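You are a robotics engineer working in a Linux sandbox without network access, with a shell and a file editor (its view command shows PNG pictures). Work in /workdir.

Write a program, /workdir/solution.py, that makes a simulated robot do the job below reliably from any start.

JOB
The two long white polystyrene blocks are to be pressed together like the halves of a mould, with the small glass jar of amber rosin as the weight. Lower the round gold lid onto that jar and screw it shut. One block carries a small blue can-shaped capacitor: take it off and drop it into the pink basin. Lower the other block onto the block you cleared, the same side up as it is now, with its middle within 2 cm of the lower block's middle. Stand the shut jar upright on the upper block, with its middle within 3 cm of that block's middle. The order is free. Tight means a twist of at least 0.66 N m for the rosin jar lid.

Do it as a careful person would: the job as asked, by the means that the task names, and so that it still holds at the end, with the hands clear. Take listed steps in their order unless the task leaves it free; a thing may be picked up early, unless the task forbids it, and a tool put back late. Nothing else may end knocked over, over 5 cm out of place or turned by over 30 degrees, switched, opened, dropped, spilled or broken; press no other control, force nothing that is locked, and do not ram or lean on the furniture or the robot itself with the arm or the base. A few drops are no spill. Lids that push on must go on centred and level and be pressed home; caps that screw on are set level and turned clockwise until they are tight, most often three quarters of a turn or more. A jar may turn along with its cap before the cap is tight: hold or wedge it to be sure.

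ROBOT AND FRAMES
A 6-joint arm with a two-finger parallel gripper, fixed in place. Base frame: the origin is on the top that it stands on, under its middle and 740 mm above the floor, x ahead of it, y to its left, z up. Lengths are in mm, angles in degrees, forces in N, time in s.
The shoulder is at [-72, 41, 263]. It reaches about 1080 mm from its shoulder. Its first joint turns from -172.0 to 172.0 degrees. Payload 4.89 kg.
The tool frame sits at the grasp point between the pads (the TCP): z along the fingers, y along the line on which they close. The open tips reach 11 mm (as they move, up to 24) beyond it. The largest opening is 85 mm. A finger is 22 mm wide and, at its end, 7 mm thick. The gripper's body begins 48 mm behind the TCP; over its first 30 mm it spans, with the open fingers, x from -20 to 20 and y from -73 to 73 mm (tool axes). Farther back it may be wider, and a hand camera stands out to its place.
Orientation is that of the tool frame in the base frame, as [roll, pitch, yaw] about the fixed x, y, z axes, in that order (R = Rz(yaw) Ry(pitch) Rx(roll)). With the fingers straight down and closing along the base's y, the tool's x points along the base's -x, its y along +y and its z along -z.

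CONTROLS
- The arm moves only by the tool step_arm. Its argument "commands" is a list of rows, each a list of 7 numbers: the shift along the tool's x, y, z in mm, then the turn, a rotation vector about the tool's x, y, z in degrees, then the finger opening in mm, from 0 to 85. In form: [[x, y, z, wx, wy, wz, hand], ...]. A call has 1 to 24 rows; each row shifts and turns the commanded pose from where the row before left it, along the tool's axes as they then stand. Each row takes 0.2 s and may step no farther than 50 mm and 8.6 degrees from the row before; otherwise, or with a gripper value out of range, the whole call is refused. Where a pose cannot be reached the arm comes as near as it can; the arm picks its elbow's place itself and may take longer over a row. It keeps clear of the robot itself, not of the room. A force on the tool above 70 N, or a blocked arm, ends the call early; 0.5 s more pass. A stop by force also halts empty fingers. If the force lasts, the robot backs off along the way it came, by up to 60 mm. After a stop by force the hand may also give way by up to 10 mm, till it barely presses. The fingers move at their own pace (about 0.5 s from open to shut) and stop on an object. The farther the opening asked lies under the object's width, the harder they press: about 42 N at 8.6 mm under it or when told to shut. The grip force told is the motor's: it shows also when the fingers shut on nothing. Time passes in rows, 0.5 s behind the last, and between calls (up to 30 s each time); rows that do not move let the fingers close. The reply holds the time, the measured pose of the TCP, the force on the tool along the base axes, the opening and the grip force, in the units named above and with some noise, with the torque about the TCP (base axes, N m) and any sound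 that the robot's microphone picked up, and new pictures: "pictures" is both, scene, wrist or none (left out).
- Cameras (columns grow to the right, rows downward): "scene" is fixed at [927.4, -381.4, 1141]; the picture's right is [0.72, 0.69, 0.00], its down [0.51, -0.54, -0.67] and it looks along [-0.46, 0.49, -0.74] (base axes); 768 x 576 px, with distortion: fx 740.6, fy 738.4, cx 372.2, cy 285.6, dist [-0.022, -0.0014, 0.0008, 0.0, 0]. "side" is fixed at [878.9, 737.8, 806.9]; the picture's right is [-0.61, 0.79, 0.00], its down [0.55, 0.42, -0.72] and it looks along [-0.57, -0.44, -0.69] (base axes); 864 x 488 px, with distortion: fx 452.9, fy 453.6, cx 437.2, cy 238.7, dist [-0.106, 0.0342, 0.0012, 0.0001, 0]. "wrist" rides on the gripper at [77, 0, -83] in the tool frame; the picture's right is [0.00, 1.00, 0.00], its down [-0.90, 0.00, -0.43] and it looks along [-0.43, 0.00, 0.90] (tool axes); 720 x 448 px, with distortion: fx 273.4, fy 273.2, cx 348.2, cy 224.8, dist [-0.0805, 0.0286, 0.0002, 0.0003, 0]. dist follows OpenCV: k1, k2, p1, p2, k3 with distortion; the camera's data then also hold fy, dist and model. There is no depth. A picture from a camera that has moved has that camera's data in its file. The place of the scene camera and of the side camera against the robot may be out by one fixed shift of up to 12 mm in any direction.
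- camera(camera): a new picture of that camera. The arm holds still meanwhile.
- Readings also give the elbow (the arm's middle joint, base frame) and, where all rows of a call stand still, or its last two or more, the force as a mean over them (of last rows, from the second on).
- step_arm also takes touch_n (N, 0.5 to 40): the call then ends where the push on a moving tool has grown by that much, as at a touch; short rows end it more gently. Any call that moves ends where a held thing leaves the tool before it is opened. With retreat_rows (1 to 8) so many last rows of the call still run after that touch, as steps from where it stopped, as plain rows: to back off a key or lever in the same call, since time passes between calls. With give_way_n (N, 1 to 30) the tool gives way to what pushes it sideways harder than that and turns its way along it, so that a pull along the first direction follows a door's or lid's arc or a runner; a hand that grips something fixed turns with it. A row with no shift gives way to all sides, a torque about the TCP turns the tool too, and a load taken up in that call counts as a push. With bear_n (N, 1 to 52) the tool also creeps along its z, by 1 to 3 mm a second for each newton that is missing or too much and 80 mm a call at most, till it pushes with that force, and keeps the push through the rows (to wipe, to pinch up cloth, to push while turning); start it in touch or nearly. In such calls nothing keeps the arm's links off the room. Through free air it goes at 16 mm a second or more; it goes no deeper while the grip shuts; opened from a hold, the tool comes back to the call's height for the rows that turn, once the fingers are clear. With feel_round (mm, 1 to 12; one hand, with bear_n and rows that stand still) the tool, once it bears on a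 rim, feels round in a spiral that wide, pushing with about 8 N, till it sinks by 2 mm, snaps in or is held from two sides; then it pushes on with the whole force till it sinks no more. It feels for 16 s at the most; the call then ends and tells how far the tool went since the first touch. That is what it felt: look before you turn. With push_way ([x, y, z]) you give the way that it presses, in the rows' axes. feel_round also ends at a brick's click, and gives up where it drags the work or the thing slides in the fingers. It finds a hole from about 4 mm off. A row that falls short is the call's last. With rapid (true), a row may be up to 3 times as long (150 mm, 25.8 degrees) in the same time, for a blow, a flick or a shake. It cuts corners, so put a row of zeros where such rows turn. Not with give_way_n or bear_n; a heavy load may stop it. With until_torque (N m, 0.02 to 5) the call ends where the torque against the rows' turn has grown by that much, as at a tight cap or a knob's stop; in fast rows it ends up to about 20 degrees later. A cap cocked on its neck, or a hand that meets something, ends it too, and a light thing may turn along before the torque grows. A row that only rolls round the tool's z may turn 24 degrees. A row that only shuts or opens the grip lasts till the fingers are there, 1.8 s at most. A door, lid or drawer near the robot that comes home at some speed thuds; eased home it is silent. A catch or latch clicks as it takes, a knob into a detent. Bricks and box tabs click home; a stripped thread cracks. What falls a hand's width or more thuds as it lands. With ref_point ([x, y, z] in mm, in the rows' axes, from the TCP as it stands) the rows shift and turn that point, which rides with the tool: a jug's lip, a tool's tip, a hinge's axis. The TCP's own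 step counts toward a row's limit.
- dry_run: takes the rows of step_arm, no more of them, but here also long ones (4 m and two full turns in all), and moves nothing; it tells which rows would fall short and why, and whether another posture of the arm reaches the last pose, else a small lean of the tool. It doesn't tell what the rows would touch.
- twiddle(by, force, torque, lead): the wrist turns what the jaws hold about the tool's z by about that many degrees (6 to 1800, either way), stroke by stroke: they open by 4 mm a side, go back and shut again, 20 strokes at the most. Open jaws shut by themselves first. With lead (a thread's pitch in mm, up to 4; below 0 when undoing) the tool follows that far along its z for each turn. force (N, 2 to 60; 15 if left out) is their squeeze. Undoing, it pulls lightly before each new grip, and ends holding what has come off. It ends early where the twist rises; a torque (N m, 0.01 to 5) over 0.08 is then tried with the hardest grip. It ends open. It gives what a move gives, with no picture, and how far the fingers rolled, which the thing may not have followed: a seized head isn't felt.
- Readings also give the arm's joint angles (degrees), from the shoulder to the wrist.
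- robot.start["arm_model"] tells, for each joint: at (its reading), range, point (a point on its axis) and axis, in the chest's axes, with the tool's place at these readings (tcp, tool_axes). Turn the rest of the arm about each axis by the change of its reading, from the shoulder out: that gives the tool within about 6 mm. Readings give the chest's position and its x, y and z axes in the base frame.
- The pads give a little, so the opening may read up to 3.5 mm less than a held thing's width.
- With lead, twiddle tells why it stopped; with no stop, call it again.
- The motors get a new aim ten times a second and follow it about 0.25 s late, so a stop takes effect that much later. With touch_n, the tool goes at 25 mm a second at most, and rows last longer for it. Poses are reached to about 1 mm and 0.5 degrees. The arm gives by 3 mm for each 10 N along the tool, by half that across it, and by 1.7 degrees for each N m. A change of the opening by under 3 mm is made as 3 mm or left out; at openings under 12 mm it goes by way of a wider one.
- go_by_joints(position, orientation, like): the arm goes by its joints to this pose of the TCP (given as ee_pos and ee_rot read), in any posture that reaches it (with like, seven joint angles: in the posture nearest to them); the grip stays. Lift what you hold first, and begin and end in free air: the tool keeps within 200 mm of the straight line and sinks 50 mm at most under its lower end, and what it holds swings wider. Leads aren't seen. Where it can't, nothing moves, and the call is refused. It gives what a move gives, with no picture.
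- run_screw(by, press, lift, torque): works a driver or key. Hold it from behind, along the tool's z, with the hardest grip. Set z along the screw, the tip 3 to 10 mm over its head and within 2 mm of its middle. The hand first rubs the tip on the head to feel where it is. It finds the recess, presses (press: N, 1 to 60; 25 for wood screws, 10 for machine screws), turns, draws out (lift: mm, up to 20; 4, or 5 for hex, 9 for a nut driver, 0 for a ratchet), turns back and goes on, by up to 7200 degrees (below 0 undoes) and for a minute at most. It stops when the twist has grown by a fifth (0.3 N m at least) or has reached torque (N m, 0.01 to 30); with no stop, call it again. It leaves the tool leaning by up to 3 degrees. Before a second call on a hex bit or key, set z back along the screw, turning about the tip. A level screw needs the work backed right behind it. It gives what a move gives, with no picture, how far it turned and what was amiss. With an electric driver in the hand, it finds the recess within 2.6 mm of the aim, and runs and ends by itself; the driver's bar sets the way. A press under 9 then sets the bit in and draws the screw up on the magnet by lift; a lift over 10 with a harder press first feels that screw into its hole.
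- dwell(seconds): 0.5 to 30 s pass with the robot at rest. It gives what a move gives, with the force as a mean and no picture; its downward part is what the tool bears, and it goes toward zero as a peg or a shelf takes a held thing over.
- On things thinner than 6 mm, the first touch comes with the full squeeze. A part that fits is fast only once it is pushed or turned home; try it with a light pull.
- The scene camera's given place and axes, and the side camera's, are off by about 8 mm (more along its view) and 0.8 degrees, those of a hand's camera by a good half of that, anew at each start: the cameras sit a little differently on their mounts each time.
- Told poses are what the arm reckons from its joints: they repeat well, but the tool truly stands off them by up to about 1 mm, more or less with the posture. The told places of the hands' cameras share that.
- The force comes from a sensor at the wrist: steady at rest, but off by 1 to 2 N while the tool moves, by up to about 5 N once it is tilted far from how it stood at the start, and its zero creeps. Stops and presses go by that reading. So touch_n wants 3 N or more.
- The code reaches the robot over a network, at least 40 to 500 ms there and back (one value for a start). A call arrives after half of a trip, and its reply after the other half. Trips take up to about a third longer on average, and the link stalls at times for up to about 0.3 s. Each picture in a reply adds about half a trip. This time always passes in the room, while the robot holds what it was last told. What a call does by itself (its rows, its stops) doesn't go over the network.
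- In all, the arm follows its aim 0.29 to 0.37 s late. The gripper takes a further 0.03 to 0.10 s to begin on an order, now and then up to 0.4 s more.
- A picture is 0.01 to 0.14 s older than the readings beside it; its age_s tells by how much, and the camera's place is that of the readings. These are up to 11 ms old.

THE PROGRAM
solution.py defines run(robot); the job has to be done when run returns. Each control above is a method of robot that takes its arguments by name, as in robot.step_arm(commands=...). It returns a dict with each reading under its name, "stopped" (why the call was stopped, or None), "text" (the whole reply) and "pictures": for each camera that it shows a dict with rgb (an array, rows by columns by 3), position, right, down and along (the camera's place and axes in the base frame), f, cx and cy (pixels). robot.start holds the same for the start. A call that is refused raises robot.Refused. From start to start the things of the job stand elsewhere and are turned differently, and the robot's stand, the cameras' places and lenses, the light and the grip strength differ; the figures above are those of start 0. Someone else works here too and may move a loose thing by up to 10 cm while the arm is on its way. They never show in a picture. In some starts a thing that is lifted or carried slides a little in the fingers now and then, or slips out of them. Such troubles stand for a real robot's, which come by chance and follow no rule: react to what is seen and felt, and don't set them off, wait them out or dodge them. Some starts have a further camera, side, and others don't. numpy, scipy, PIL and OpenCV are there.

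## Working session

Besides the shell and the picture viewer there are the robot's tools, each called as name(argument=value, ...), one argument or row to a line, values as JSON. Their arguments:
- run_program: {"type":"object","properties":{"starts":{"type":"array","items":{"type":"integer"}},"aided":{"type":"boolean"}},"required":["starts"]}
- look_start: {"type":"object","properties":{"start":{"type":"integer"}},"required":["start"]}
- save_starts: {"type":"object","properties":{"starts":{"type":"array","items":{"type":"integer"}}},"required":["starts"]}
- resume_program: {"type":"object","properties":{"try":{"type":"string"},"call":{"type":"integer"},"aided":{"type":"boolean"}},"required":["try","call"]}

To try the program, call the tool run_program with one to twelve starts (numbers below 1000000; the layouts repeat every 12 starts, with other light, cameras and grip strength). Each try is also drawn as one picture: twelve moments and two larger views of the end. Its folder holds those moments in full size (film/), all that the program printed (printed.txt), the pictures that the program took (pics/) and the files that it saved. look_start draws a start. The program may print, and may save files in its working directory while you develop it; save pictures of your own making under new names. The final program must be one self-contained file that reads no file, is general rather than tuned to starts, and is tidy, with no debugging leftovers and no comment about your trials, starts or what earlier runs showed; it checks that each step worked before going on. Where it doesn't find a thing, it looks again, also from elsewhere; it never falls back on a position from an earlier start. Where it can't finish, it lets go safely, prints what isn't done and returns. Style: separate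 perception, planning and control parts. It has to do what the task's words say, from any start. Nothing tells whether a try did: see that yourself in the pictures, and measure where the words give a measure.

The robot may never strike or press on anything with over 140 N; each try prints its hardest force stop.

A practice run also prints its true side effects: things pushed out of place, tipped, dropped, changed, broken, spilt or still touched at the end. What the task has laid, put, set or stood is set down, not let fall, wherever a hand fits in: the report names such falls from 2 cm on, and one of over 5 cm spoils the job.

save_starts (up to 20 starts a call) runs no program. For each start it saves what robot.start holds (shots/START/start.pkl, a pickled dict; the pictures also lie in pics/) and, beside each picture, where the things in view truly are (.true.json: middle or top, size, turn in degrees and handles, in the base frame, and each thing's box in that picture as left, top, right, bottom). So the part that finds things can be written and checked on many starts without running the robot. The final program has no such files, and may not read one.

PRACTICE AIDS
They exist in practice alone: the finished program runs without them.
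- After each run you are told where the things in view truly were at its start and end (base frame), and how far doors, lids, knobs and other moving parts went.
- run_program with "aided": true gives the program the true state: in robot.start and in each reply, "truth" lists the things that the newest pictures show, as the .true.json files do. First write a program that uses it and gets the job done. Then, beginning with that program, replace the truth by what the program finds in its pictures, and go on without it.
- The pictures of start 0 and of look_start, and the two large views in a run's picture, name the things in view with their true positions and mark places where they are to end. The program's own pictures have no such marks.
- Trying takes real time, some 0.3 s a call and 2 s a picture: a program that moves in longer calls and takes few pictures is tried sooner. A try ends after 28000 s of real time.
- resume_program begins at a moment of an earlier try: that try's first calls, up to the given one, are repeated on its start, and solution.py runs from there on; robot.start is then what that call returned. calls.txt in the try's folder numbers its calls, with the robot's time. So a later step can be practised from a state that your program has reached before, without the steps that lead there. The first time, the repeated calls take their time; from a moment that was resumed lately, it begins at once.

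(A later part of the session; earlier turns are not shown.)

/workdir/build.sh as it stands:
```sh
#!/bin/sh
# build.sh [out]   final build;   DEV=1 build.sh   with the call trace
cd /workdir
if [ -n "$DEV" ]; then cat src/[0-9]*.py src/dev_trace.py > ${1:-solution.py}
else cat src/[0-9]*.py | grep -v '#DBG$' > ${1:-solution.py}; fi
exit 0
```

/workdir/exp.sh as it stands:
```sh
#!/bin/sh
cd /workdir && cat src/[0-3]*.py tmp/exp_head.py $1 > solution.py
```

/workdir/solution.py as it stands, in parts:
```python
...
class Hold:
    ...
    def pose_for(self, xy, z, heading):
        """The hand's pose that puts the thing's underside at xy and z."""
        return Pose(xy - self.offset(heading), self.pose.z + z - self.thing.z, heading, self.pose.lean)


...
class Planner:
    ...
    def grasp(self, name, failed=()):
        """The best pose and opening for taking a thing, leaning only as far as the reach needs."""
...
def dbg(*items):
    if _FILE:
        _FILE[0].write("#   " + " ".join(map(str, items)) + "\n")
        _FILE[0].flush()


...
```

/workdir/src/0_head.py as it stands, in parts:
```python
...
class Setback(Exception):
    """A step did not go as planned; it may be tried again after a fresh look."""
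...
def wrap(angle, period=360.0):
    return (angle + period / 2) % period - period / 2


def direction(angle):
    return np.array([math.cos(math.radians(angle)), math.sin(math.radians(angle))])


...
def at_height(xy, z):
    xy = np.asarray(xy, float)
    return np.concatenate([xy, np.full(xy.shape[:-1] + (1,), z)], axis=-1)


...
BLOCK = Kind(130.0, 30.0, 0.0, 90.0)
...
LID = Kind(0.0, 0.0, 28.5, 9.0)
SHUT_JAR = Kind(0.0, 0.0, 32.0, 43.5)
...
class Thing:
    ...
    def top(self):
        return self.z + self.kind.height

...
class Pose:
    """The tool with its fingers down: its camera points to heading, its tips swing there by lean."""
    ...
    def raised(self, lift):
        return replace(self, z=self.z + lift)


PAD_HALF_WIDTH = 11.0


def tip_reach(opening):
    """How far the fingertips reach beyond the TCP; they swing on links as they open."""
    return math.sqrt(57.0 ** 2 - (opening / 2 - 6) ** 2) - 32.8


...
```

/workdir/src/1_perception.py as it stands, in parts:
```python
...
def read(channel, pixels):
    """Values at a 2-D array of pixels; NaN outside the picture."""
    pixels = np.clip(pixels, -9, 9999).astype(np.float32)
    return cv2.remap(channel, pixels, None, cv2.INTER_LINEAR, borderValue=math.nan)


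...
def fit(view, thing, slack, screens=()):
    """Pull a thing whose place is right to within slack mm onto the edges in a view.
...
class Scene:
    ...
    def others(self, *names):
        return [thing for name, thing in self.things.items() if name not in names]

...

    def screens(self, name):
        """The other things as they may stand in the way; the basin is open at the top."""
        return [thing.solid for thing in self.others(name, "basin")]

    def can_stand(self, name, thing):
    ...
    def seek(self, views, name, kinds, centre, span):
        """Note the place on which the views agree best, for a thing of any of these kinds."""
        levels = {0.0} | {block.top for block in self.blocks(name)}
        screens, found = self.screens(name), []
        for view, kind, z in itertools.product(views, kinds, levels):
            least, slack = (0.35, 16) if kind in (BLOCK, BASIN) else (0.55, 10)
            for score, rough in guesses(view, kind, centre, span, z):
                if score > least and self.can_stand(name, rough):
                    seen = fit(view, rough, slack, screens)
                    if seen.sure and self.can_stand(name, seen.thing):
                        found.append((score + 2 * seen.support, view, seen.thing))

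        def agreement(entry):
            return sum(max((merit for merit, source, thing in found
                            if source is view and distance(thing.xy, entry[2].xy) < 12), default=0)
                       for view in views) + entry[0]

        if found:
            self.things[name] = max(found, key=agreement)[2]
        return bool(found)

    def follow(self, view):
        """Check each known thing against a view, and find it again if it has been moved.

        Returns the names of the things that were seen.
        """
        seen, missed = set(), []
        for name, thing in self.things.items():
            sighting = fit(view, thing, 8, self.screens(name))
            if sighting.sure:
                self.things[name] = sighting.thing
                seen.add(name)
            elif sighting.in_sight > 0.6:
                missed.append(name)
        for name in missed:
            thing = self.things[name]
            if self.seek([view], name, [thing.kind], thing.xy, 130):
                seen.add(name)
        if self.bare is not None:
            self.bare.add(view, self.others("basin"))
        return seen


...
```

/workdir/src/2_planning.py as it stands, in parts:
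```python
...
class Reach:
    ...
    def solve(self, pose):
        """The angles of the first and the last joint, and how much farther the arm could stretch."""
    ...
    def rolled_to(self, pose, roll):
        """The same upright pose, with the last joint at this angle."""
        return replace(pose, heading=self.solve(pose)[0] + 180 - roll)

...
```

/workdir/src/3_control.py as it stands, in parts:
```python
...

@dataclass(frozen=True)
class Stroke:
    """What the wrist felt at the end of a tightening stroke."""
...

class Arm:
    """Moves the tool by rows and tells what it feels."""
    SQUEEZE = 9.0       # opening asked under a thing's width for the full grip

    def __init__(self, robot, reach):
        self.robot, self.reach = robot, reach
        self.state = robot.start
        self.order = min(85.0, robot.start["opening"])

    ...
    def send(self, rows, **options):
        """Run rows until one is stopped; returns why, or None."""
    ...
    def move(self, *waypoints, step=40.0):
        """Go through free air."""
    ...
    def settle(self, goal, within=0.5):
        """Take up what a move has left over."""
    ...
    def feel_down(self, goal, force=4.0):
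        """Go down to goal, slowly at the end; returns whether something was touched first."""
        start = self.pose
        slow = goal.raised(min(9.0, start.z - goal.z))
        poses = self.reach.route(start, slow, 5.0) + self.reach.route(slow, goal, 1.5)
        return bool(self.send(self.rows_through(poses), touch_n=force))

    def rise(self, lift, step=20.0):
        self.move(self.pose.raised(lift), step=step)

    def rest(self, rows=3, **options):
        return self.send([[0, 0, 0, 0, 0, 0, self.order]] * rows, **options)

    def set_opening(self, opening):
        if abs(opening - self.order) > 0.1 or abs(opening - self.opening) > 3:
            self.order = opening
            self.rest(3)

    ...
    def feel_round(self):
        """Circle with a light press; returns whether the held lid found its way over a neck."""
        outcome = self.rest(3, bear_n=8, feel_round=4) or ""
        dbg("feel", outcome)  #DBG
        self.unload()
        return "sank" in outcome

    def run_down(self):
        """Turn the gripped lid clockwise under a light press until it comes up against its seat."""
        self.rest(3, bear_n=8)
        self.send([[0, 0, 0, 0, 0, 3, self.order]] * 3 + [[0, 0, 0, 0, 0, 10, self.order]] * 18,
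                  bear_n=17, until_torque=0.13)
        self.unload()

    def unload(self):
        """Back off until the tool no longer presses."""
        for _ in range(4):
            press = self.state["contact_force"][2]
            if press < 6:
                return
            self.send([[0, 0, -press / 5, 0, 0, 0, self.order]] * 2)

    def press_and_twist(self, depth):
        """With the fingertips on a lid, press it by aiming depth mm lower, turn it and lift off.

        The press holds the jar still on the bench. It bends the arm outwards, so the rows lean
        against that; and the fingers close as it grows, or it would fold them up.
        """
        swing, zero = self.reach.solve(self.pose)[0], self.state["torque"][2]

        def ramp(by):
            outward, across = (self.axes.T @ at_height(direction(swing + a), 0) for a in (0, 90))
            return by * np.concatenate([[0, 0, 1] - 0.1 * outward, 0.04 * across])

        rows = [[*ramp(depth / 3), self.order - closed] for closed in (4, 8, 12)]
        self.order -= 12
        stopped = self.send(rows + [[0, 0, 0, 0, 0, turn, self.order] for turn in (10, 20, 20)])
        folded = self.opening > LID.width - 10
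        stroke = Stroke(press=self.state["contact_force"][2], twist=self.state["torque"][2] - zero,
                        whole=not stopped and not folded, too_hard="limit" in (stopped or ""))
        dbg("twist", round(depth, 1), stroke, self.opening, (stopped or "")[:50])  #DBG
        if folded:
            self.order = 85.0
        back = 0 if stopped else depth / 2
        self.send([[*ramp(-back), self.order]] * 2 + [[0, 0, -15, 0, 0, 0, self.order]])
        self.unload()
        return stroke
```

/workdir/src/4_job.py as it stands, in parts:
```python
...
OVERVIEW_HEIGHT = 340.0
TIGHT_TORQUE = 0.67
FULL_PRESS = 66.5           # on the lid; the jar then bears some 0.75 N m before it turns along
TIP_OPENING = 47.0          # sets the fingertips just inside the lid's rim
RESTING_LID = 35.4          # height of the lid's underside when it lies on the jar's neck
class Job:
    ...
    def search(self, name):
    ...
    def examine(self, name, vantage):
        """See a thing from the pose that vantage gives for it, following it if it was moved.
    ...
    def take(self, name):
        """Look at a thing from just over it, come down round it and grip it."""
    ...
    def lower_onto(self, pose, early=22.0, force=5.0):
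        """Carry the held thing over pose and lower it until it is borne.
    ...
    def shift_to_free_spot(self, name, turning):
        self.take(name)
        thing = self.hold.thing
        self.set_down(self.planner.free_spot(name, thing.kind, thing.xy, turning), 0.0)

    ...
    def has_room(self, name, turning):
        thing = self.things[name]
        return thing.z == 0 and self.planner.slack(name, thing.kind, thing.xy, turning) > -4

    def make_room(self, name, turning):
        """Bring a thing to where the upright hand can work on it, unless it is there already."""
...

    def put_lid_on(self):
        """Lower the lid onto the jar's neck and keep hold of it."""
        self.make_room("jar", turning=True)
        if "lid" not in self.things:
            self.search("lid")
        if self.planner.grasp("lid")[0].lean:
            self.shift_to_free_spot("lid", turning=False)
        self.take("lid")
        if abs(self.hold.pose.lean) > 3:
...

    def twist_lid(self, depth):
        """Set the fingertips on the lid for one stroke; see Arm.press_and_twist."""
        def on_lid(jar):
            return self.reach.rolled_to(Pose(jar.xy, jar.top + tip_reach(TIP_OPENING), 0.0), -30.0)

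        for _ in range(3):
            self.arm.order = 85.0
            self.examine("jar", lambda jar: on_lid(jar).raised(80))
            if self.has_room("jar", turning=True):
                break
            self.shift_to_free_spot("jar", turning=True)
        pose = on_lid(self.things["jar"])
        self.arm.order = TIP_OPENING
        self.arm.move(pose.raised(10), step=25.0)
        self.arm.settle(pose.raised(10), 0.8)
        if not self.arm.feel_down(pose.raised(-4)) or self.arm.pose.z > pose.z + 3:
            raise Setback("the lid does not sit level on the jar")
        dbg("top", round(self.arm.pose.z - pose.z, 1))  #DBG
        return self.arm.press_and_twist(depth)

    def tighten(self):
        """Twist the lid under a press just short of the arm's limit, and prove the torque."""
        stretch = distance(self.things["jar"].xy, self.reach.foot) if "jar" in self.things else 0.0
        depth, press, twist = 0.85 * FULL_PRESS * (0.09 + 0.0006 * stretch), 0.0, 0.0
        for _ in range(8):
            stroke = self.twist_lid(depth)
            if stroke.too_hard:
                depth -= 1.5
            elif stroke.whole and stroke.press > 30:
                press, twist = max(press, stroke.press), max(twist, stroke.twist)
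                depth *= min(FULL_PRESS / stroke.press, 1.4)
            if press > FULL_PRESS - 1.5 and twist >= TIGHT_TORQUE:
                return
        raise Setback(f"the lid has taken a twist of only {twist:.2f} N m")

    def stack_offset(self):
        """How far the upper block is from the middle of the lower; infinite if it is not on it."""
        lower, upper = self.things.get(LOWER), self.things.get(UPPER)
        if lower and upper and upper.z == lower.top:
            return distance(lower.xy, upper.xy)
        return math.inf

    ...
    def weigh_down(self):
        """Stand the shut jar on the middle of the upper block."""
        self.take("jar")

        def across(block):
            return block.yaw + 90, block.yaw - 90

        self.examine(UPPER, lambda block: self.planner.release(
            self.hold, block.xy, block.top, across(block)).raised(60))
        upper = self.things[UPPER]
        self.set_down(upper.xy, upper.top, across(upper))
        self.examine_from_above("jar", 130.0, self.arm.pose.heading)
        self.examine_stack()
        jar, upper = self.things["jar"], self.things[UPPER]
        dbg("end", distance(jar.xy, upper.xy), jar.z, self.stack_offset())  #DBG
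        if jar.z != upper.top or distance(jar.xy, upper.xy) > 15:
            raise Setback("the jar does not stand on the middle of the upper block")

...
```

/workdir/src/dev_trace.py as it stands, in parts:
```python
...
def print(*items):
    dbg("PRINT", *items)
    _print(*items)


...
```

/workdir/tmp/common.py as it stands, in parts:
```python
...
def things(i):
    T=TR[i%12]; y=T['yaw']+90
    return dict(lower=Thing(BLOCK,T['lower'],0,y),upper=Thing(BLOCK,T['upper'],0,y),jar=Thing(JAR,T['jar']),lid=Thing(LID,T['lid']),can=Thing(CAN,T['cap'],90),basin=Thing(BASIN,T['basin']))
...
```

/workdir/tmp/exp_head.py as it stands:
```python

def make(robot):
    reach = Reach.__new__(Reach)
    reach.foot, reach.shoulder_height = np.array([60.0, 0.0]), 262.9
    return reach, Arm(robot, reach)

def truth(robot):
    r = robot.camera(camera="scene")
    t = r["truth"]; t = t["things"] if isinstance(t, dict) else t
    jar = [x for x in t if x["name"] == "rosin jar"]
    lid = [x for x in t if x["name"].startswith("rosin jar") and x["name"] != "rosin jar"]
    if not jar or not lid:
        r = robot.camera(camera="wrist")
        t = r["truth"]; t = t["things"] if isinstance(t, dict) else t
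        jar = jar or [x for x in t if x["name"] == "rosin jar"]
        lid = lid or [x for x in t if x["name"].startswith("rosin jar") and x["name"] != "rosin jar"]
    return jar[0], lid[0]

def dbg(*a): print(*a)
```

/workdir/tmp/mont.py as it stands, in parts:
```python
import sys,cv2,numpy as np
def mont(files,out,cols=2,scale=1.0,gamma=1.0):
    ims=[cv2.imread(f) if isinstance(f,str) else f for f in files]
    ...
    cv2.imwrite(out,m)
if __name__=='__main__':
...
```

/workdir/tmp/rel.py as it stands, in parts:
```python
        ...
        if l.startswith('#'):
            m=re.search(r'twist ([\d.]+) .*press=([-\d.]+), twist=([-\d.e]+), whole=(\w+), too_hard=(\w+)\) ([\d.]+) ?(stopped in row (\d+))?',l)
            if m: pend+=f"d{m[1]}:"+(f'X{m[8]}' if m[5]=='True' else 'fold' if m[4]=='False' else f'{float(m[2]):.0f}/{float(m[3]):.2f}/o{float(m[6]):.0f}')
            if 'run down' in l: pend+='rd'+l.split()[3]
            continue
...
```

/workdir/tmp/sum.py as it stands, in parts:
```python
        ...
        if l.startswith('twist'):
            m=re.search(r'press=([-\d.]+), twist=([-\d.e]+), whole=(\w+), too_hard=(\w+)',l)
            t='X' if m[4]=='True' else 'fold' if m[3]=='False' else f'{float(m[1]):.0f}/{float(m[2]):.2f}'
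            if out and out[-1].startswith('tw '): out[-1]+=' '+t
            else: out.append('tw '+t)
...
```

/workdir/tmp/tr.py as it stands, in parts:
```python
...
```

```bash
cd /workdir && python tmp/tr.py 031_start4 2>/dev/null | grep -m1 -E "twist_lid>examine>view" | cut -c1-120
cat > tmp/exp8.py <<'E'

LOG = open("log.txt", "w")
def stroke(arm, reach, xy, depth, opening, plan, comp=0.1, tilt=0.04, rapid=False):
    pose = reach.rolled_to(Pose(xy, 43.5 + tip_reach(opening), 0.0), -30)
    arm.order = opening
    arm.move(pose.raised(8))
    arm.settle(pose.raised(8), 0.8)
    arm.feel_down(pose.raised(-4))
    zero = arm.state['torque'][2]
    swing = reach.solve(pose)[0]
    out, side = at_height(direction(swing), 0), at_height(direction(swing + 90), 0)
    loc = lambda v: (round(float(np.dot(v, out)), 2), round(float(np.dot(v, side)), 2))
    def rows(plan, depth):
        axes, res = arm.axes, []
        for share, turn, o in plan:
            dz = share * depth
            w = axes.T @ (side * tilt * dz) + [0, 0, turn]
            res.append([*(axes.T @ (-out * comp * dz) + [0, 0, dz]), *w, o])
            axes = axes @ Rotation.from_rotvec(w, degrees=True).as_matrix()
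        return res
    stopped = arm.send(rows(plan, depth), **(dict(rapid=True) if rapid else {})) or ""
    s = arm.state
    text = f"d={depth:.1f} F={s['contact_force'][2]} T={s['torque'][2] - zero:.2f} lat={loc(s['contact_force'])} M={loc(s['torque'])} o={s['opening']}/{s['grasp_force']} {stopped[11:17]}"
    F = None if stopped else s['contact_force'][2]
    arm.order = 85.0 if arm.opening > 47 else plan[-1][2]
    arm.send(rows([(-0.5, 0, arm.order)] * 2, 0 if stopped else depth) + [[0, 0, -15, 0, 0, 0, arm.order]])
    arm.unload()
    arm.rise(10)
    return text, F

PROFILES = {
    "A": (47, [(1/3, 0, 43), (1/3, 0, 39), (1/3, 0, 35), (0, 10, 35), (0, 20, 35), (0, 20, 35)]),
    "E": (47, [(.3, 0, 43), (.3, 0, 39), (.3, 0, 35), (.04, 10, 35), (.03, 20, 35), (.03, 20, 35)], 0.1, 0.04, True),
    "F": (47, [(.35, 0, 43), (.3, 0, 39), (.2, 0, 35), (.08, 8, 35), (.04, 8, 35), (.03, 8, 35), (0, 12, 35)]),
    "G": (47, [(.35, 0, 47), (.3, 0, 43), (.2, 0, 39), (.08, 8, 39), (.04, 8, 39), (.03, 8, 39), (0, 12, 39)]),
}
def run(robot):
    reach, arm = make(robot)
    jar, lid = truth(robot)
    depths = dict.fromkeys(PROFILES, 32.0)
    for rep in range(7):
        for name, profile in PROFILES.items():
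            out, F = stroke(arm, reach, np.array(lid["centre"][:2]), depths[name], *profile)
            if F is None: depths[name] -= 1
            elif F > 50: depths[name] *= (1 + (67.5 / F - 1) * 0.7)
            j2, l2 = truth(robot)
            print(name, out, "| lid", round(wrap(lid["yaw"] - l2["yaw"])), "rel", round(wrap(l2["yaw"] - j2["yaw"])), np.array(j2["centre"][:2]) - jar["centre"][:2], file=LOG, flush=True)
            jar, lid = j2, l2
E
./exp.sh tmp/exp8.py
```

```text
61 twist_lid>examine>view wrist J [468, 534, 21] y-54 t0; J [468, 534, 39] y-110 t0
```

resume_program(
  try="031_start4",
  call=61,
  aided=true,
)

```text
start 4: the program ran to its end; ended at 390 s after 185 calls; force stops 2, the hardest at 71 N; side effects: none; picture: runs/032_start4/film.png
truly, at the start (base frame, mm): rosin jar middle [469.0, 533.0, 21.0], turned -53.0 degrees; dead capacitor middle [368.0, 368.0, 108.0], turned -135.0 degrees; scrap basin middle [392.0, -24.0, 52.0], turned -135.0 degrees; polystyrene packing block middle [276.0, 286.0, 45.0], turned -135.0 degrees; polystyrene packing block middle [368.0, 368.0, 45.0], turned -135.0 degrees
truly, at the end (base frame, mm): rosin jar middle [498.0, 551.0, 21.0], turned -56.0 degrees; dead capacitor middle [364.0, -39.0, 22.0], turned 107.0 degrees; scrap basin middle [392.0, -24.0, 52.0], turned -135.0 degrees; polystyrene packing block middle [276.0, 286.0, 45.0], turned -135.0 degrees; polystyrene packing block middle [368.0, 368.0, 45.0], turned -135.0 degrees; rosin jar lid middle [498.0, 551.0, 39.0], turned -129.0 degrees; memory stick middle [483.0, 250.0, 35.0], turned -135.0 degrees; usb hub middle [463.0, 230.0, 9.0], turned -135.0 degrees; reversing camera lead middle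 [747.0, 347.0, 4.0]; up arrow key middle [788.0, 369.0, 14.0], slid to -0.0 (shut 0.0, open 1.0); enter key middle [798.0, 381.0, 14.0], slid to -0.0 (shut 0.0, open 1.0); slash key middle [789.0, 360.0, 14.0], slid to -0.0 (shut 0.0, open 1.0); forward arrow key middle [799.0, 371.0, 14.0], slid to -0.0 (shut 0.0, open 1.0); close bracket key middle [791.0, 350.0, 14.0], slid to -0.0 (shut 0.0, open 1.0); quote key middle [800.0, 362.0, 14.0], slid to -0.0 (shut 0.0, open 1.0); back arrow key middle [810.0, 373.0, 14.0], slid to -0.0 (shut 0.0, open 1.0)
truly, parts that move: up arrow key slides from 0 (shut) to 1 (open) mm: -0 at the start, -0 to -0 on the way, -0 at the end; slash key slides from 0 (shut) to 1 (open) mm: -0 at the start, -0 to -0 on the way, -0 at the end; close bracket key slides from 0 (shut) to 1 (open) mm: -0 at the start, -0 to -0 on the way, -0 at the end; enter key slides from 0 (shut) to 1 (open) mm: -0 at the start, -0 to -0 on the way, -0 at the end; equals key slides from 0 (shut) to 1 (open) mm: -0 at the start, -0 to -0 on the way, -0 at the end; lamp switch slides from 0 (shut) to 12 (open) mm: 12 at the start, 12 to 12 on the way, 12 at the end; forward arrow key slides from 0 (shut) to 1 (open) mm: -0 at the start, -0 to -0 on the way, -0 at the end; quote key slides from 0 (shut) to 1 (open) mm: -0 at the start, -0 to -0 on the way, -0 at the end
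```

```bash
cd /workdir && sort -s -k1,1 runs/032_start4/log.txt; python tmp/mont.py tmp/m.png 2 0.9 runs/031_start4/pics/203_wrist.png runs/031_start4/pics/205_wrist.png
```

```text
A d=32.0 F=1.6 T=-0.02 lat=(-0.05, -0.36) M=(0.05, -0.02) o=42.0/0.1 row 6: | lid 16 rel -71 [0. 2.]
A d=31.0 F=63.5 T=0.56 lat=(-2.22, 0.37) M=(-0.07, 0.06) o=38.0/19.0  | lid 49 rel -72 [ 1. -3.]
A d=32.4 F=1.6 T=-0.01 lat=(1.3, 1.52) M=(-0.16, 0.1) o=36.8/0.2 row 5: | lid 7 rel -72 [-2.  3.]
A d=31.4 F=65.8 T=0.64 lat=(-0.59, 1.45) M=(-0.05, 0.06) o=39.2/17.9  | lid 49 rel -72 [1. 0.]
A d=31.9 F=65.0 T=0.68 lat=(0.35, -0.97) M=(-0.18, 0.06) o=38.4/17.1  | lid 49 rel -72 [0. 4.]
A d=32.8 F=64.9 T=0.68 lat=(-1.47, -1.24) M=(-0.12, 0.13) o=38.8/18.7  | lid 49 rel -72 [1. 2.]
A d=33.7 F=68.2 T=0.63 lat=(-1.58, 0.31) M=(0.01, 0.21) o=38.4/18.1  | lid 50 rel -73 [ 2. -2.]
E d=32.0 F=65.1 T=0.60 lat=(0.1, 0.57) M=(-0.06, 0.05) o=38.8/18.4  | lid 49 rel -71 [0. 2.]
E d=32.8 F=67.6 T=0.65 lat=(-2.17, 0.72) M=(-0.11, 0.01) o=38.4/16.9  | lid 49 rel -72 [2. 0.]
E d=32.8 F=67.2 T=0.63 lat=(0.61, 1.46) M=(-0.07, 0.04) o=38.8/18.0  | lid 49 rel -72 [1. 1.]
E d=32.9 F=68.5 T=0.64 lat=(-1.65, 1.3) M=(-0.09, 0.14) o=36.8/20.0  | lid 49 rel -73 [ 2. -2.]
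E d=32.6 F=66.2 T=0.64 lat=(-0.1, 0.49) M=(-0.12, 0.18) o=37.2/19.6  | lid 49 rel -72 [0. 1.]
E d=33.0 F=68.2 T=0.65 lat=(-0.52, 0.32) M=(0.0, 0.14) o=36.8/19.3  | lid 49 rel -73 [0. 0.]
E d=32.8 F=66.7 T=0.63 lat=(-0.36, -0.88) M=(-0.02, 0.16) o=38.0/19.4  | lid 49 rel -73 [1. 2.]
F d=32.0 F=67.1 T=0.60 lat=(-1.57, 0.19) M=(0.01, 0.06) o=37.2/19.4  | lid 34 rel -71 [0. 3.]
F d=32.1 F=64.9 T=0.61 lat=(-0.48, 0.82) M=(0.0, 0.08) o=38.0/19.4  | lid 34 rel -71 [ 4. -4.]
F d=33.0 F=66.7 T=0.60 lat=(1.28, 1.01) M=(-0.2, 0.08) o=38.0/19.2  | lid 35 rel -72 [0. 2.]
F d=33.3 F=69.5 T=0.71 lat=(-0.12, -0.29) M=(-0.17, 0.03) o=38.4/19.9  | lid 35 rel -73 [1. 2.]
F d=32.6 F=65.7 T=0.63 lat=(-0.89, 0.65) M=(-0.13, 0.13) o=37.2/19.9  | lid 35 rel -72 [0. 3.]
F d=33.3 F=67.6 T=0.61 lat=(-1.14, -1.0) M=(-0.11, 0.32) o=38.4/19.6  | lid 34 rel -72 [ 3. -2.]
F d=33.2 F=68.3 T=0.62 lat=(-1.28, 0.96) M=(0.01, 0.12) o=38.0/19.5  | lid 34 rel -72 [1. 1.]
G d=32.0 F=65.0 T=0.63 lat=(-0.89, 0.66) M=(-0.14, 0.01) o=41.2/18.4  | lid 35 rel -72 [1. 2.]
G d=32.9 F=67.8 T=0.60 lat=(-1.35, 1.04) M=(-0.07, 0.12) o=41.6/19.4  | lid 35 rel -71 [2. 0.]
G d=32.8 F=67.1 T=0.63 lat=(-1.15, 1.27) M=(-0.12, 0.13) o=43.2/18.4  | lid 35 rel -72 [1. 0.]
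G d=32.9 F=67.5 T=0.63 lat=(-1.8, 0.37) M=(0.02, 0.06) o=41.2/20.1  | lid 35 rel -73 [1. 1.]
G d=32.9 F=65.2 T=0.60 lat=(0.3, 0.8) M=(-0.03, 0.06) o=42.0/19.6  | lid 35 rel -72 [ 4. -4.]
G d=33.7 F=68.4 T=0.61 lat=(-1.2, 0.9) M=(0.01, 0.09) o=42.0/20.3  | lid 35 rel -72 [1. 1.]
G d=33.4 F=65.3 T=0.71 lat=(0.74, 1.48) M=(-0.14, 0.1) o=42.4/18.4  | lid 36 rel -73 [2. 2.]
```

View /workdir/tmp/m.png

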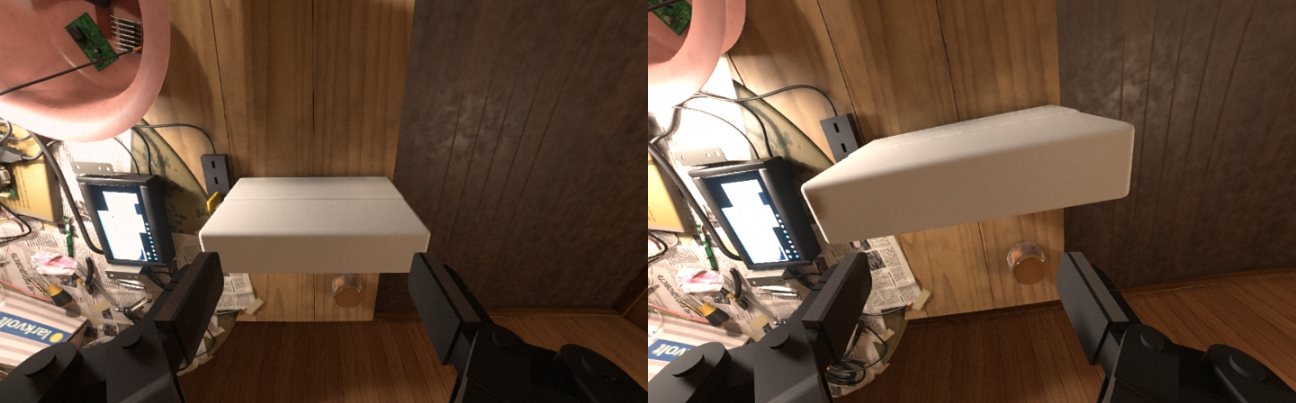

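```bash
cd /workdir && python - <<'E'
s=open('tmp/exp8.py').read()
s=s.replace("rapid=False):","rapid=False, torque=2):").replace("**(dict(rapid=True) if rapid else {}))","until_torque=torque, **(dict(rapid=True) if rapid else {}))").replace("stopped[11:17]","stopped[11:32]").replace(" lat={loc(s['contact_force'])} M={loc(s['torque'])}","")
i=s.index('PROFILES = {')
s=s[:i]+'''PLAN = [(0, 1, 47), (.3, 0, 43), (.3, 0, 39), (.3, 0, 35), (.04, 15, 35), (.03, 24, 35), (.03, 24, 35)]
def run(robot):
    reach, arm = make(robot)
    jar, lid = truth(robot)
    depth = 32.6
    for rep in range(5):
        for torque in (0.76, 0.74, 0.72, 0.70, 0.68):
            out, F = stroke(arm, reach, np.array(lid["centre"][:2]), depth, 47, PLAN, 0.1, 0.04, True, torque)
            if F is None: depth -= 0.7 * ("force" in out)
            elif F > 50: depth *= (1 + (67.5 / F - 1) * 0.5)
            j2, l2 = truth(robot)
            print(torque, out, "| lid", round(wrap(lid["yaw"] - l2["yaw"])), "rel", round(wrap(l2["yaw"] - j2["yaw"])), "yaw", j2["yaw"], file=LOG, flush=True)
            jar, lid = j2, l2
'''
open('tmp/exp9.py','w').write(s)
E
./exp.sh tmp/exp9.py
```

```text
(no output)
```

resume_program(
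  try="031_start4",
  call=61,
  aided=true,
)

```text
start 4: the program ran to its end; ended at 386 s after 163 calls; force stops 0; side effects: none; picture: runs/033_start4/film.png
truly, at the start (base frame, mm): rosin jar middle [469.0, 533.0, 21.0], turned -53.0 degrees; dead capacitor middle [368.0, 368.0, 108.0], turned -135.0 degrees; scrap basin middle [392.0, -24.0, 52.0], turned -135.0 degrees; polystyrene packing block middle [276.0, 286.0, 45.0], turned -135.0 degrees; polystyrene packing block middle [368.0, 368.0, 45.0], turned -135.0 degrees
truly, at the end (base frame, mm): rosin jar middle [517.0, 597.0, 21.0], turned -147.0 degrees; dead capacitor middle [364.0, -39.0, 22.0], turned 107.0 degrees; scrap basin middle [392.0, -24.0, 52.0], turned -135.0 degrees; polystyrene packing block middle [276.0, 286.0, 45.0], turned -135.0 degrees; polystyrene packing block middle [368.0, 368.0, 45.0], turned -135.0 degrees; rosin jar lid middle [517.0, 597.0, 39.0], turned 140.0 degrees; reversing camera lead middle [747.0, 347.0, 4.0]; memory stick middle [483.0, 250.0, 35.0], turned -135.0 degrees; up arrow key middle [788.0, 369.0, 14.0], slid to -0.0 (shut 0.0, open 1.0); enter key middle [798.0, 381.0, 14.0], slid to -0.0 (shut 0.0, open 1.0); forward arrow key middle [799.0, 371.0, 14.0], slid to -0.0 (shut 0.0, open 1.0); slash key middle [789.0, 360.0, 14.0], slid to -0.0 (shut 0.0, open 1.0); quote key middle [800.0, 362.0, 14.0], slid to -0.0 (shut 0.0, open 1.0); back arrow key middle [810.0, 373.0, 14.0], slid to -0.0 (shut 0.0, open 1.0); del key middle [819.0, 385.0, 14.0], slid to -0.0 (shut 0.0, open 1.0); close bracket key middle [791.0, 350.0, 14.0], slid to -0.0 (shut 0.0, open 1.0)
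truly, parts that move: up arrow key slides from 0 (shut) to 1 (open) mm: -0 at the start, -0 to -0 on the way, -0 at the end; enter key slides from 0 (shut) to 1 (open) mm: -0 at the start, -0 to -0 on the way, -0 at the end; slash key slides from 0 (shut) to 1 (open) mm: -0 at the start, -0 to -0 on the way, -0 at the end; forward arrow key slides from 0 (shut) to 1 (open) mm: -0 at the start, -0 to -0 on the way, -0 at the end; close bracket key slides from 0 (shut) to 1 (open) mm: -0 at the start, -0 to -0 on the way, -0 at the end; quote key slides from 0 (shut) to 1 (open) mm: -0 at the start, -0 to -0 on the way, -0 at the end; back arrow key slides from 0 (shut) to 1 (open) mm: -0 at the start, -0 to -0 on the way, -0 at the end; del key slides from 0 (shut) to 1 (open) mm: -0 at the start, -0 to -0 on the way, -0 at the end
```

```bash
cd /workdir && sort -s -k1,1 runs/033_start4/log.txt
```

```text
0.68 d=33.0 F=8.5 T=0.00 o=32.8/3.3 row 7: the torque gre | lid 61 rel -73 yaw 13.0
0.68 d=33.4 F=7.8 T=-0.01 o=33.2/0.1 row 7: the torque gre | lid 62 rel -74 yaw 65.0
0.68 d=34.2 F=8.5 T=0.02 o=33.6/3.5 row 7: the torque gre | lid 63 rel -74 yaw 114.0
0.68 d=33.9 F=6.9 T=0.01 o=32.8/2.8 row 7: the torque gre | lid 62 rel -74 yaw 164.0
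0.68 d=34.4 F=7.4 T=0.00 o=33.2/0.0 row 7: the torque gre | lid 62 rel -73 yaw -147.0
0.7 d=33.0 F=7.4 T=0.00 o=34.4/0.1 row 7: the torque gre | lid 62 rel -74 yaw 75.0
0.7 d=33.4 F=8.4 T=0.02 o=33.2/3.0 row 7: the torque gre | lid 60 rel -73 yaw 126.0
0.7 d=34.2 F=8.6 T=0.01 o=33.2/3.5 row 7: the torque gre | lid 62 rel -74 yaw 177.0
0.7 d=33.9 F=8.8 T=0.00 o=33.2/3.6 row 7: the torque gre | lid 62 rel -74 yaw -134.0
0.7 d=34.4 F=8.0 T=-0.03 o=32.0/2.7 row 7: the torque gre | lid 61 rel -73 yaw -85.0
0.72 d=32.8 F=66.6 T=0.63 o=38.0/19.1  | lid 62 rel -73 yaw 136.0
0.72 d=33.4 F=7.5 T=0.02 o=32.8/2.4 row 7: the torque gre | lid 62 rel -73 yaw -174.0
0.72 d=34.2 F=8.4 T=0.01 o=32.4/3.0 row 7: the torque gre | lid 62 rel -74 yaw -121.0
0.72 d=33.9 F=7.6 T=-0.01 o=34.4/0.0 row 7: the torque gre | lid 61 rel -73 yaw -73.0
0.72 d=34.4 F=8.6 T=0.02 o=33.6/2.8 row 7: the torque gre | lid 62 rel -73 yaw -24.0
0.74 d=32.5 F=66.2 T=0.65 o=37.6/18.5  | lid 63 rel -73 yaw -162.0
0.74 d=33.4 F=8.1 T=0.01 o=26.0/1.8 row 7: the torque gre | lid 61 rel -73 yaw -112.0
0.74 d=33.8 F=66.0 T=0.61 o=37.6/19.1  | lid 62 rel -73 yaw -60.0
0.74 d=33.6 F=66.2 T=0.62 o=38.0/19.0  | lid 62 rel -74 yaw -11.0
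0.74 d=34.2 F=66.8 T=0.65 o=38.8/16.9  | lid 63 rel -73 yaw 38.0
0.76 d=32.6 F=68.0 T=0.64 o=38.0/18.5  | lid 62 rel -73 yaw -99.0
0.76 d=33.0 F=66.1 T=0.59 o=37.6/19.1  | lid 64 rel -73 yaw -51.0
0.76 d=33.4 F=65.9 T=0.64 o=37.6/18.9  | lid 62 rel -74 yaw 3.0
0.76 d=34.2 F=69.8 T=0.68 o=38.0/19.5  | lid 63 rel -74 yaw 51.0
0.76 d=33.9 F=66.3 T=0.60 o=36.8/19.1  | lid 62 rel -73 yaw 101.0
```

```bash
cd /workdir && python - <<'E'
import re
p='src/3_control.py'; s=open(p).read()
i=s.index('@dataclass(frozen=True)\nclass Stroke'); j=s.index('class Arm:')
s=s[:i]+s[j:]
i=s.index('    def press_and_twist')
s=s[:i]+'''    def pressing_rows(self, steps):
        """Rows for steps of (depth, turn, opening) that lean against the arm's bending outwards."""
        swing, axes, rows = self.reach.solve(self.pose)[0], self.axes, []
        for depth, turn, opening in steps:
            outward, across = (axes.T @ at_height(direction(swing + a), 0) for a in (0, 90))
            spin = 0.04 * depth * across + [0, 0, turn]
            rows.append([*depth * ([0, 0, 1] - 0.1 * outward), *spin, opening])
            axes = axes @ Rotation.from_rotvec(spin, degrees=True).as_matrix()
        return rows

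    def press_and_twist(self, depth, torque):
        """With the fingertips on a lid, press it by aiming depth mm lower, turn it and lift off.

        The press holds the jar still on the bench; the fingers close as it grows, or it would
        fold them up. Returns whether the lid took the torque, and the press that was reached:
        infinite if it was more than the arm allows, None if the stroke tells nothing of it.
        """
        steps = [(0, 1, self.order)] + [(0.3 * depth, 0, self.order - shut) for shut in (4, 8, 12)]
        self.order -= 12
        steps += [(depth / 30, turn, self.order) for turn in (15, 24, 24)]
        stopped = self.send(self.pressing_rows(steps), until_torque=torque, rapid=True) or ""
        folded = self.opening > LID.width - 10
        press = math.inf if "limit" in stopped else self.state["contact_force"][2]
        dbg("twist", round(depth, 1), torque, press, self.state["torque"][2], self.opening, stopped[11:40])  #DBG
        if folded:
            self.order = 85.0
        back = 0 if stopped else depth / 2
        self.send(self.pressing_rows([(-back, 0, self.order)] * 2) + [[0, 0, -15, 0, 0, 0, self.order]])
        self.unload()
        return "torque grew" in stopped and not folded, None if folded or press < 30 else press


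'''
s=s.replace('''        """Circle with a light press; returns whether the held lid found its way over a neck."""
        outcome = self.rest(3, bear_n=8, feel_round=4) or ""
        dbg("feel", outcome)  #DBG
        self.unload()
        return "sank" in outcome
''','''        """Circle with a light press until the held lid drops over the neck on whose rim it lies."""
        self.rest(3, bear_n=8, feel_round=4)
        dbg("feel", self.state["stopped"])  #DBG
        self.unload()
''')
s=s.replace('''    def set_opening(self''','''    def weigh(self):
        """The load on the tool, from the sensor's own zero."""
        self.rest(5)
        return -self.state["contact_force"][2]

    def set_opening(self''')
open(p,'w').write(s)

p='src/4_job.py'; s=open(p).read()
s=s.replace('''TIGHT_TORQUE = 0.67
FULL_PRESS = 66.5           # on the lid; the jar then bears some 0.75 N m before it turns along
''','''TIGHT_TORQUES = [0.72] * 4 + [0.69] * 5     # stroke by stroke; 0.66 is needed
FULL_PRESS = 67.5           # on the lid; the jar then bears over 0.7 N m before it turns along
''')
i=s.index('    def put_lid_on'); j=s.index('    def twist_lid')
s=s[:i]+'''    def seat_lid(self, pose):
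        """Lower the held lid to pose on the jar; returns whether it went over the neck."""
        lid_alone = self.arm.weigh()
        self.lower_onto(pose, early=14.0, force=3.5)
        dbg("lid on", np.round(self.arm.pose.point - pose.point, 1))  #DBG
        if self.arm.pose.z > pose.z + 2:
            self.arm.feel_round()
            dbg("lid on", np.round(self.arm.pose.point - pose.point, 1))  #DBG
        if self.arm.pose.z < pose.z + 2:
            return True
        # The hand also stays high if the lid has slid down in it; seated, the lid lifts the jar.
        borne = self.arm.pose
        self.arm.rise(8)
        return self.arm.weigh() > lid_alone + 0.7 and self.arm.feel_down(borne.raised(-3))

    def put_lid_on(self):
        """Lower the lid onto the jar's neck and run it down to its seat."""
        self.make_room("jar", turning=True)
        if "lid" not in self.things:
            self.search("lid")
        if self.planner.grasp("lid")[0].lean:
            self.shift_to_free_spot("lid", turning=False)
        self.take("lid")
        if abs(self.hold.pose.lean) > 3:
            raise Setback("the lid is out of the upright hand's reach")

        for _ in range(4):
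            self.examine("jar", lambda jar: self.reach.rolled_to(
                Pose(jar.xy, 125.0, 0.0), -100.0).camera_over())
            if not self.has_room("jar", turning=True):
                raise Setback("the jar has been moved to where it cannot be shut")
            jar = self.things["jar"]
            pose = self.hold.pose_for(jar.xy, RESTING_LID, self.arm.pose.heading)
            if self.seat_lid(pose):
                self.hold = None
                self.kinds["jar"] = [SHUT_JAR]
                self.things["jar"] = replace(jar, kind=SHUT_JAR)
                self.arm.run_down()
                dbg("run down", round(wrap(pose.heading - self.arm.pose.heading)), round(self.arm.pose.z - pose.z, 1))  #DBG
                self.arm.set_opening(76.0)
                self.arm.rise(30)
                return
        raise Setback("the lid does not drop over the jar's neck")

'''+s[j:]
s=s.replace("def twist_lid(self, depth):","def twist_lid(self, depth, torque):").replace("self.arm.press_and_twist(depth)","self.arm.press_and_twist(depth, torque)")
i=s.index('        depth, press, twist = 0.85'); j=s.index('    def stack_offset')
s=s[:i]+'''        depth = 0.95 * FULL_PRESS * (0.09 + 0.0006 * stretch)
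        for torque in TIGHT_TORQUES:
            tight, press = self.twist_lid(depth, torque)
            if tight:
                return
            if press:
                depth *= np.clip(FULL_PRESS / press, 0.965, 1.4)
        raise Setback("the jar turns along before the lid is tight")

'''+s[j:]
s=s.replace('''            self.hold, block.xy, block.top, across(block)).raised(60))''','''            self.hold, block.xy, block.top, across(block)).raised(45).camera_over())''')
open(p,'w').write(s)

p='src/0_head.py'; s=open(p).read()
s=s.replace('''        return replace(self, z=self.z + lift)

''','''        return replace(self, z=self.z + lift)

    def camera_over(self):
        """The pose that has the hand's camera where this one has its fingers."""
        return replace(self, xy=self.xy - CAMERA_AHEAD * direction(self.heading))

''').replace("PAD_HALF_WIDTH = 11.0\n","PAD_HALF_WIDTH, CAMERA_AHEAD = 11.0, 77.0\n")
open(p,'w').write(s)

p='src/1_perception.py'; s=open(p).read()
s=s.replace('''    def screens(self, name):
        """The other things as they may stand in the way; the basin is open at the top."""
        return [thing.solid for thing in self.others(name, "basin")]
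''','''    def screens(self, name, kind):
        """The other things as they may stand in the way; the basin is open at the top.

        A block on a block shows no edge at their joint, so that counts as hidden.
        """
        return [replace(thing, z=thing.z + 3 * (thing.kind is kind is BLOCK)).solid
                for thing in self.others(name, "basin")]
''').replace("screens, found = self.screens(name), []","found = []").replace("seen = fit(view, rough, slack, screens)","seen = fit(view, rough, slack, self.screens(name, kind))").replace("fit(view, thing, 8, self.screens(name))","fit(view, thing, 8, self.screens(name, thing.kind))")
open(p,'w').write(s)

s=open('tmp/sum.py').read()
i=s.index("            m=re.search(r'press"); j=s.index("            if out and out[-1]")
s=s[:i]+'''            w=l.split(); t='X' if w[3]=='inf' else 'fold' if float(w[5])>47 else f'OK{w[2]}' if 'torque' in l else f'{float(w[3]):.0f}/{float(w[4]):.2f}'
'''+s[j:]
open('tmp/sum.py','w').write(s)
s=open('tmp/rel.py').read()
i=s.index("            m=re.search(r'twist"); j=s.index("            if 'run down'")
s=s[:i]+'''            w=l[1:].split()
            if w[0]=='twist': pend+=f'd{w[1]}:'+('X' if w[3]=='inf' else 'fold' if float(w[5])>47 else f'OK{w[2]}' if 'torque' in l else f'{float(w[3]):.0f}')
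'''+s[j:]
open('tmp/rel.py','w').write(s)
E
DEV=1 ./build.sh && python -c "import ast;ast.parse(open('/workdir/solution.py').read())"
```

```text
(no output)
```

run_program(
  starts=[4,10,7],
  aided=true,
)

```text
start 4: the program ran to its end; ended at 618 s after 300 calls; force stops 1, the hardest at 70 N; side effects: none; picture: runs/034_start4/film.png
truly, at the start (base frame, mm): rosin jar middle [469.0, 533.0, 21.0], turned -53.0 degrees; dead capacitor middle [368.0, 368.0, 108.0], turned -135.0 degrees; scrap basin middle [392.0, -24.0, 52.0], turned -135.0 degrees; polystyrene packing block middle [276.0, 286.0, 45.0], turned -135.0 degrees; polystyrene packing block middle [368.0, 368.0, 45.0], turned -135.0 degrees
truly, at the end (base frame, mm): rosin jar middle [369.0, 371.0, 200.0], turned 156.0 degrees; dead capacitor middle [362.0, -37.0, 22.0], turned 107.0 degrees; scrap basin middle [392.0, -24.0, 52.0], turned -135.0 degrees; polystyrene packing block middle [368.0, 370.0, 135.0], turned -135.0 degrees; polystyrene packing block middle [368.0, 368.0, 45.0], turned -135.0 degrees; rosin jar lid middle [369.0, 371.0, 219.0], turned 84.0 degrees; memory stick middle [483.0, 250.0, 35.0], turned -135.0 degrees; usb hub middle [463.0, 230.0, 9.0], turned -135.0 degrees; touch screen middle [642.0, 160.0, 25.0], turned -139.0 degrees; hub cable middle [497.0, 50.0, 7.0]; old heat sink middle [378.0, 12.0, 13.0], turned -150.0 degrees
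truly, parts that move: up arrow key slides from 0 (shut) to 1 (open) mm: -0 at the start, -0 to -0 on the way, -0 at the end; slash key slides from 0 (shut) to 1 (open) mm: -0 at the start, -0 to -0 on the way, -0 at the end; close bracket key slides from 0 (shut) to 1 (open) mm: -0 at the start, -0 to -0 on the way, -0 at the end; enter key slides from 0 (shut) to 1 (open) mm: -0 at the start, -0 to -0 on the way, -0 at the end; equals key slides from 0 (shut) to 1 (open) mm: -0 at the start, -0 to -0 on the way, -0 at the end; lamp switch slides from 0 (shut) to 12 (open) mm: 12 at the start, 12 to 12 on the way, 12 at the end; forward arrow key slides from 0 (shut) to 1 (open) mm: -0 at the start, -0 to -0 on the way, -0 at the end; quote key slides from 0 (shut) to 1 (open) mm: -0 at the start, -0 to -0 on the way, -0 at the end
weigh_down: the upper block is nowhere to be seen
weigh_down: the upper block is nowhere to be seen
weigh_down: the upper block is nowhere to be seen
weigh_down: the upper block is nowhere to be seen
Not done: standing the jar on the blocks.

start 10: the program ran to its end; ended at 1362 s after 615 calls; force stops 1, the hardest at 72 N; side effects: none; picture: runs/034_start10/film.png
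truly, at the start (base frame, mm): rosin jar middle [113.0, 644.0, 21.0], turned 175.0 degrees; dead capacitor middle [0.0, 520.0, 108.0], turned -90.0 degrees; scrap basin middle [295.0, 260.0, 52.0], turned -90.0 degrees; polystyrene packing block middle [2.0, 435.0, 45.0], turned -90.0 degrees; polystyrene packing block middle [0.0, 520.0, 45.0], turned -90.0 degrees; memory stick middle [165.0, 518.0, 35.0], turned -90.0 degrees; usb hub middle [165.0, 490.0, 9.0], turned -90.0 degrees
truly, at the end (base frame, mm): rosin jar middle [20.0, 674.0, 21.0], turned -122.0 degrees; dead capacitor middle [285.0, 227.0, 22.0], turned 151.0 degrees; scrap basin middle [295.0, 260.0, 52.0], turned -90.0 degrees; polystyrene packing block middle [0.0, 521.0, 135.0], turned -90.0 degrees; polystyrene packing block middle [0.0, 520.0, 45.0], turned -90.0 degrees; rosin jar lid middle [20.0, 674.0, 39.0], turned -25.0 degrees; memory stick middle [165.0, 518.0, 35.0], turned -90.0 degrees; usb hub middle [165.0, 490.0, 9.0], turned -90.0 degrees; touch screen middle [341.0, 567.0, 25.0], turned -94.0 degrees; hub cable middle [316.0, 386.0, 7.0]
truly, parts that move: up arrow key slides from 0 (shut) to 1 (open) mm: -0 at the start, -0 to -0 on the way, -0 at the end; slash key slides from 0 (shut) to 1 (open) mm: -0 at the start, -0 to -0 on the way, -0 at the end; close bracket key slides from 0 (shut) to 1 (open) mm: -0 at the start, -0 to -0 on the way, -0 at the end; enter key slides from 0 (shut) to 1 (open) mm: -0 at the start, -0 to -0 on the way, -0 at the end; equals key slides from 0 (shut) to 1 (open) mm: -0 at the start, -0 to -0 on the way, -0 at the end; lamp switch slides from 0 (shut) to 12 (open) mm: 12 at the start, 12 to 12 on the way, 12 at the end;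 forward arrow key slides from 0 (shut) to 1 (open) mm: -0 at the start, -0 to -0 on the way, -0 at the end; quote key slides from 0 (shut) to 1 (open) mm: -0 at the start, -0 to -0 on the way, -0 at the end
put_lid_on: a move was cut short (stopped in row 5: the held thing left the tool; the commanded pose is now the measured one)
stack_blocks: the lower block could not be seen clearly
stack_blocks: the lower block could not be seen clearly
stack_blocks: the lower block could not be seen clearly
stack_blocks: the lower block could not be seen clearly
Not done: stacking the blocks; standing the jar on the blocks.

start 7: the program ran to its end; ended at 939 s after 444 calls; force stops 0; side effects: none; picture: runs/034_start7/film.png
truly, at the start (base frame, mm): rosin jar middle [590.0, -715.0, 21.0], turned 136.0 degrees; dead capacitor middle [544.0, -544.0, 108.0], turned 135.0 degrees; scrap basin middle [152.0, -569.0, 52.0], turned 135.0 degrees; polystyrene packing block middle [301.0, -234.0, 45.0], turned 135.0 degrees; polystyrene packing block middle [544.0, -544.0, 45.0], turned 135.0 degrees; memory stick middle [426.0, -660.0, 35.0], turned 135.0 degrees; old heat sink middle [188.0, -554.0, 13.0], turned 120.0 degrees; black wire offcut middle [165.0, -668.0, 63.0]; usb hub middle [407.0, -640.0, 9.0], turned 135.0 degrees; sponge middle [124.0, -357.0, 16.0]; hub cable middle [226.0, -674.0, 7.0]; scrap circuit board middle [152.0, -600.0, 9.0], turned 160.0 degrees
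truly, at the end (base frame, mm): rosin jar middle [634.0, -654.0, 21.0], turned -38.0 degrees; dead capacitor middle [136.0, -539.0, 22.0], turned 16.0 degrees; scrap basin middle [152.0, -569.0, 52.0], turned 135.0 degrees; polystyrene packing block middle [544.0, -544.0, 135.0], turned 135.0 degrees; polystyrene packing block middle [545.0, -545.0, 45.0], turned 135.0 degrees; rosin jar lid middle [634.0, -654.0, 39.0], turned 83.0 degrees; memory stick middle [426.0, -660.0, 35.0], turned 135.0 degrees; usb hub middle [407.0, -640.0, 9.0], turned 135.0 degrees; touch screen middle [337.0, -819.0, 25.0], turned 131.0 degrees; hub cable middle [226.0, -674.0, 7.0]
truly, parts that move: up arrow key slides from 0 (shut) to 1 (open) mm: -0 at the start, -0 to -0 on the way, -0 at the end; slash key slides from 0 (shut) to 1 (open) mm: -0 at the start, -0 to -0 on the way, -0 at the end; close bracket key slides from 0 (shut) to 1 (open) mm: -0 at the start, -0 to -0 on the way, -0 at the end; enter key slides from 0 (shut) to 1 (open) mm: -0 at the start, -0 to -0 on the way, -0 at the end; equals key slides from 0 (shut) to 1 (open) mm: -0 at the start, -0 to -0 on the way, -0 at the end; lamp switch slides from 0 (shut) to 12 (open) mm: 12 at the start, 12 to 12 on the way, 12 at the end; forward arrow key slides from 0 (shut) to 1 (open) mm: -0 at the start, -0 to -0 on the way, -0 at the end; quote key slides from 0 (shut) to 1 (open) mm: -0 at the start, -0 to -0 on the way, -0 at the end
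stack_blocks: the lower block could not be seen clearly
stack_blocks: the lower block could not be seen clearly
stack_blocks: the lower block could not be seen clearly
stack_blocks: the lower block could not be seen clearly
Not done: stacking the blocks; standing the jar on the blocks.
```

```bash
cd /workdir && python tmp/sum.py 034; python tmp/rel.py 034
```

```text
4: cal 0.95 | litter 3768.0 4084.0 | lid on [ 0.3 -0.3 5.3] | feel:ok | lid on [-1.1 2.6 -0.4] | run down 83 -1.5 | tw 64/0.70 X OK0.72 | stack 0.9 | @167 Weigh_down: the upper block is nowhere to be seen | @224 Weigh_down: the upper block is nowhere to be seen | @253 Weigh_down: the upper block is nowhere to be seen | @291 Weigh_down: the upper block is nowhere to be seen | @300 Not done: standing the jar on the blocks.
7: cal 0.92 | litter 3672.0 4028.0 | lid on [0.5 0.2 5.7] | feel: | lid on [-1.8 -0.6 -0.2] | run down 90 -1.2 | tw 66/0.68 68/0.66 OK0.72 | @209 Stack_blocks: the lower block could not be seen clearly | @298 Stack_blocks: the lower block could not be seen clearly | @371 Stack_blocks: the lower block could not be seen clearly | @444 Stack_blocks: the lower block could not be seen clearly | @444 Not done: stacking the blocks; standing the jar on the blocks.
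10: cal 0.95 | litter 3844.0 4120.0 | @47 Put_lid_on: a move was cut short (stopped in row 5: the held thing left the tool; the commanded pose is  | lid on [0.1 0.1 4.8] | feel: | lid on [-2.4 0.2 -0.9] | run down 99 -1.8 | tw 65/0.65 69/0.66 64/0.65 X OK0.69 | @238 Stack_blocks: the lower block could not be seen clearly | @363 Stack_blocks: the lower block could not be seen clearly | @489 Stack_blocks: the lower block could not be seen clearly | @615 Stack_blocks: the lower block could not be seen clearly | @615 Not done: stacking the blocks; standing the jar on the blocks.
4: rd83>-55 d31.6:64>-72 d33.4:X>-72 d32.2:OK0.72>-73 
7: rd90>140 d38.9:66>124 d40.0:68>122 d39.6:OK0.72>121 
10: rd99>114 d30.9:65>99 d32.1:69>97 d31.5:64>98 d33.2:X>97 d32.0:OK0.69>97 
```

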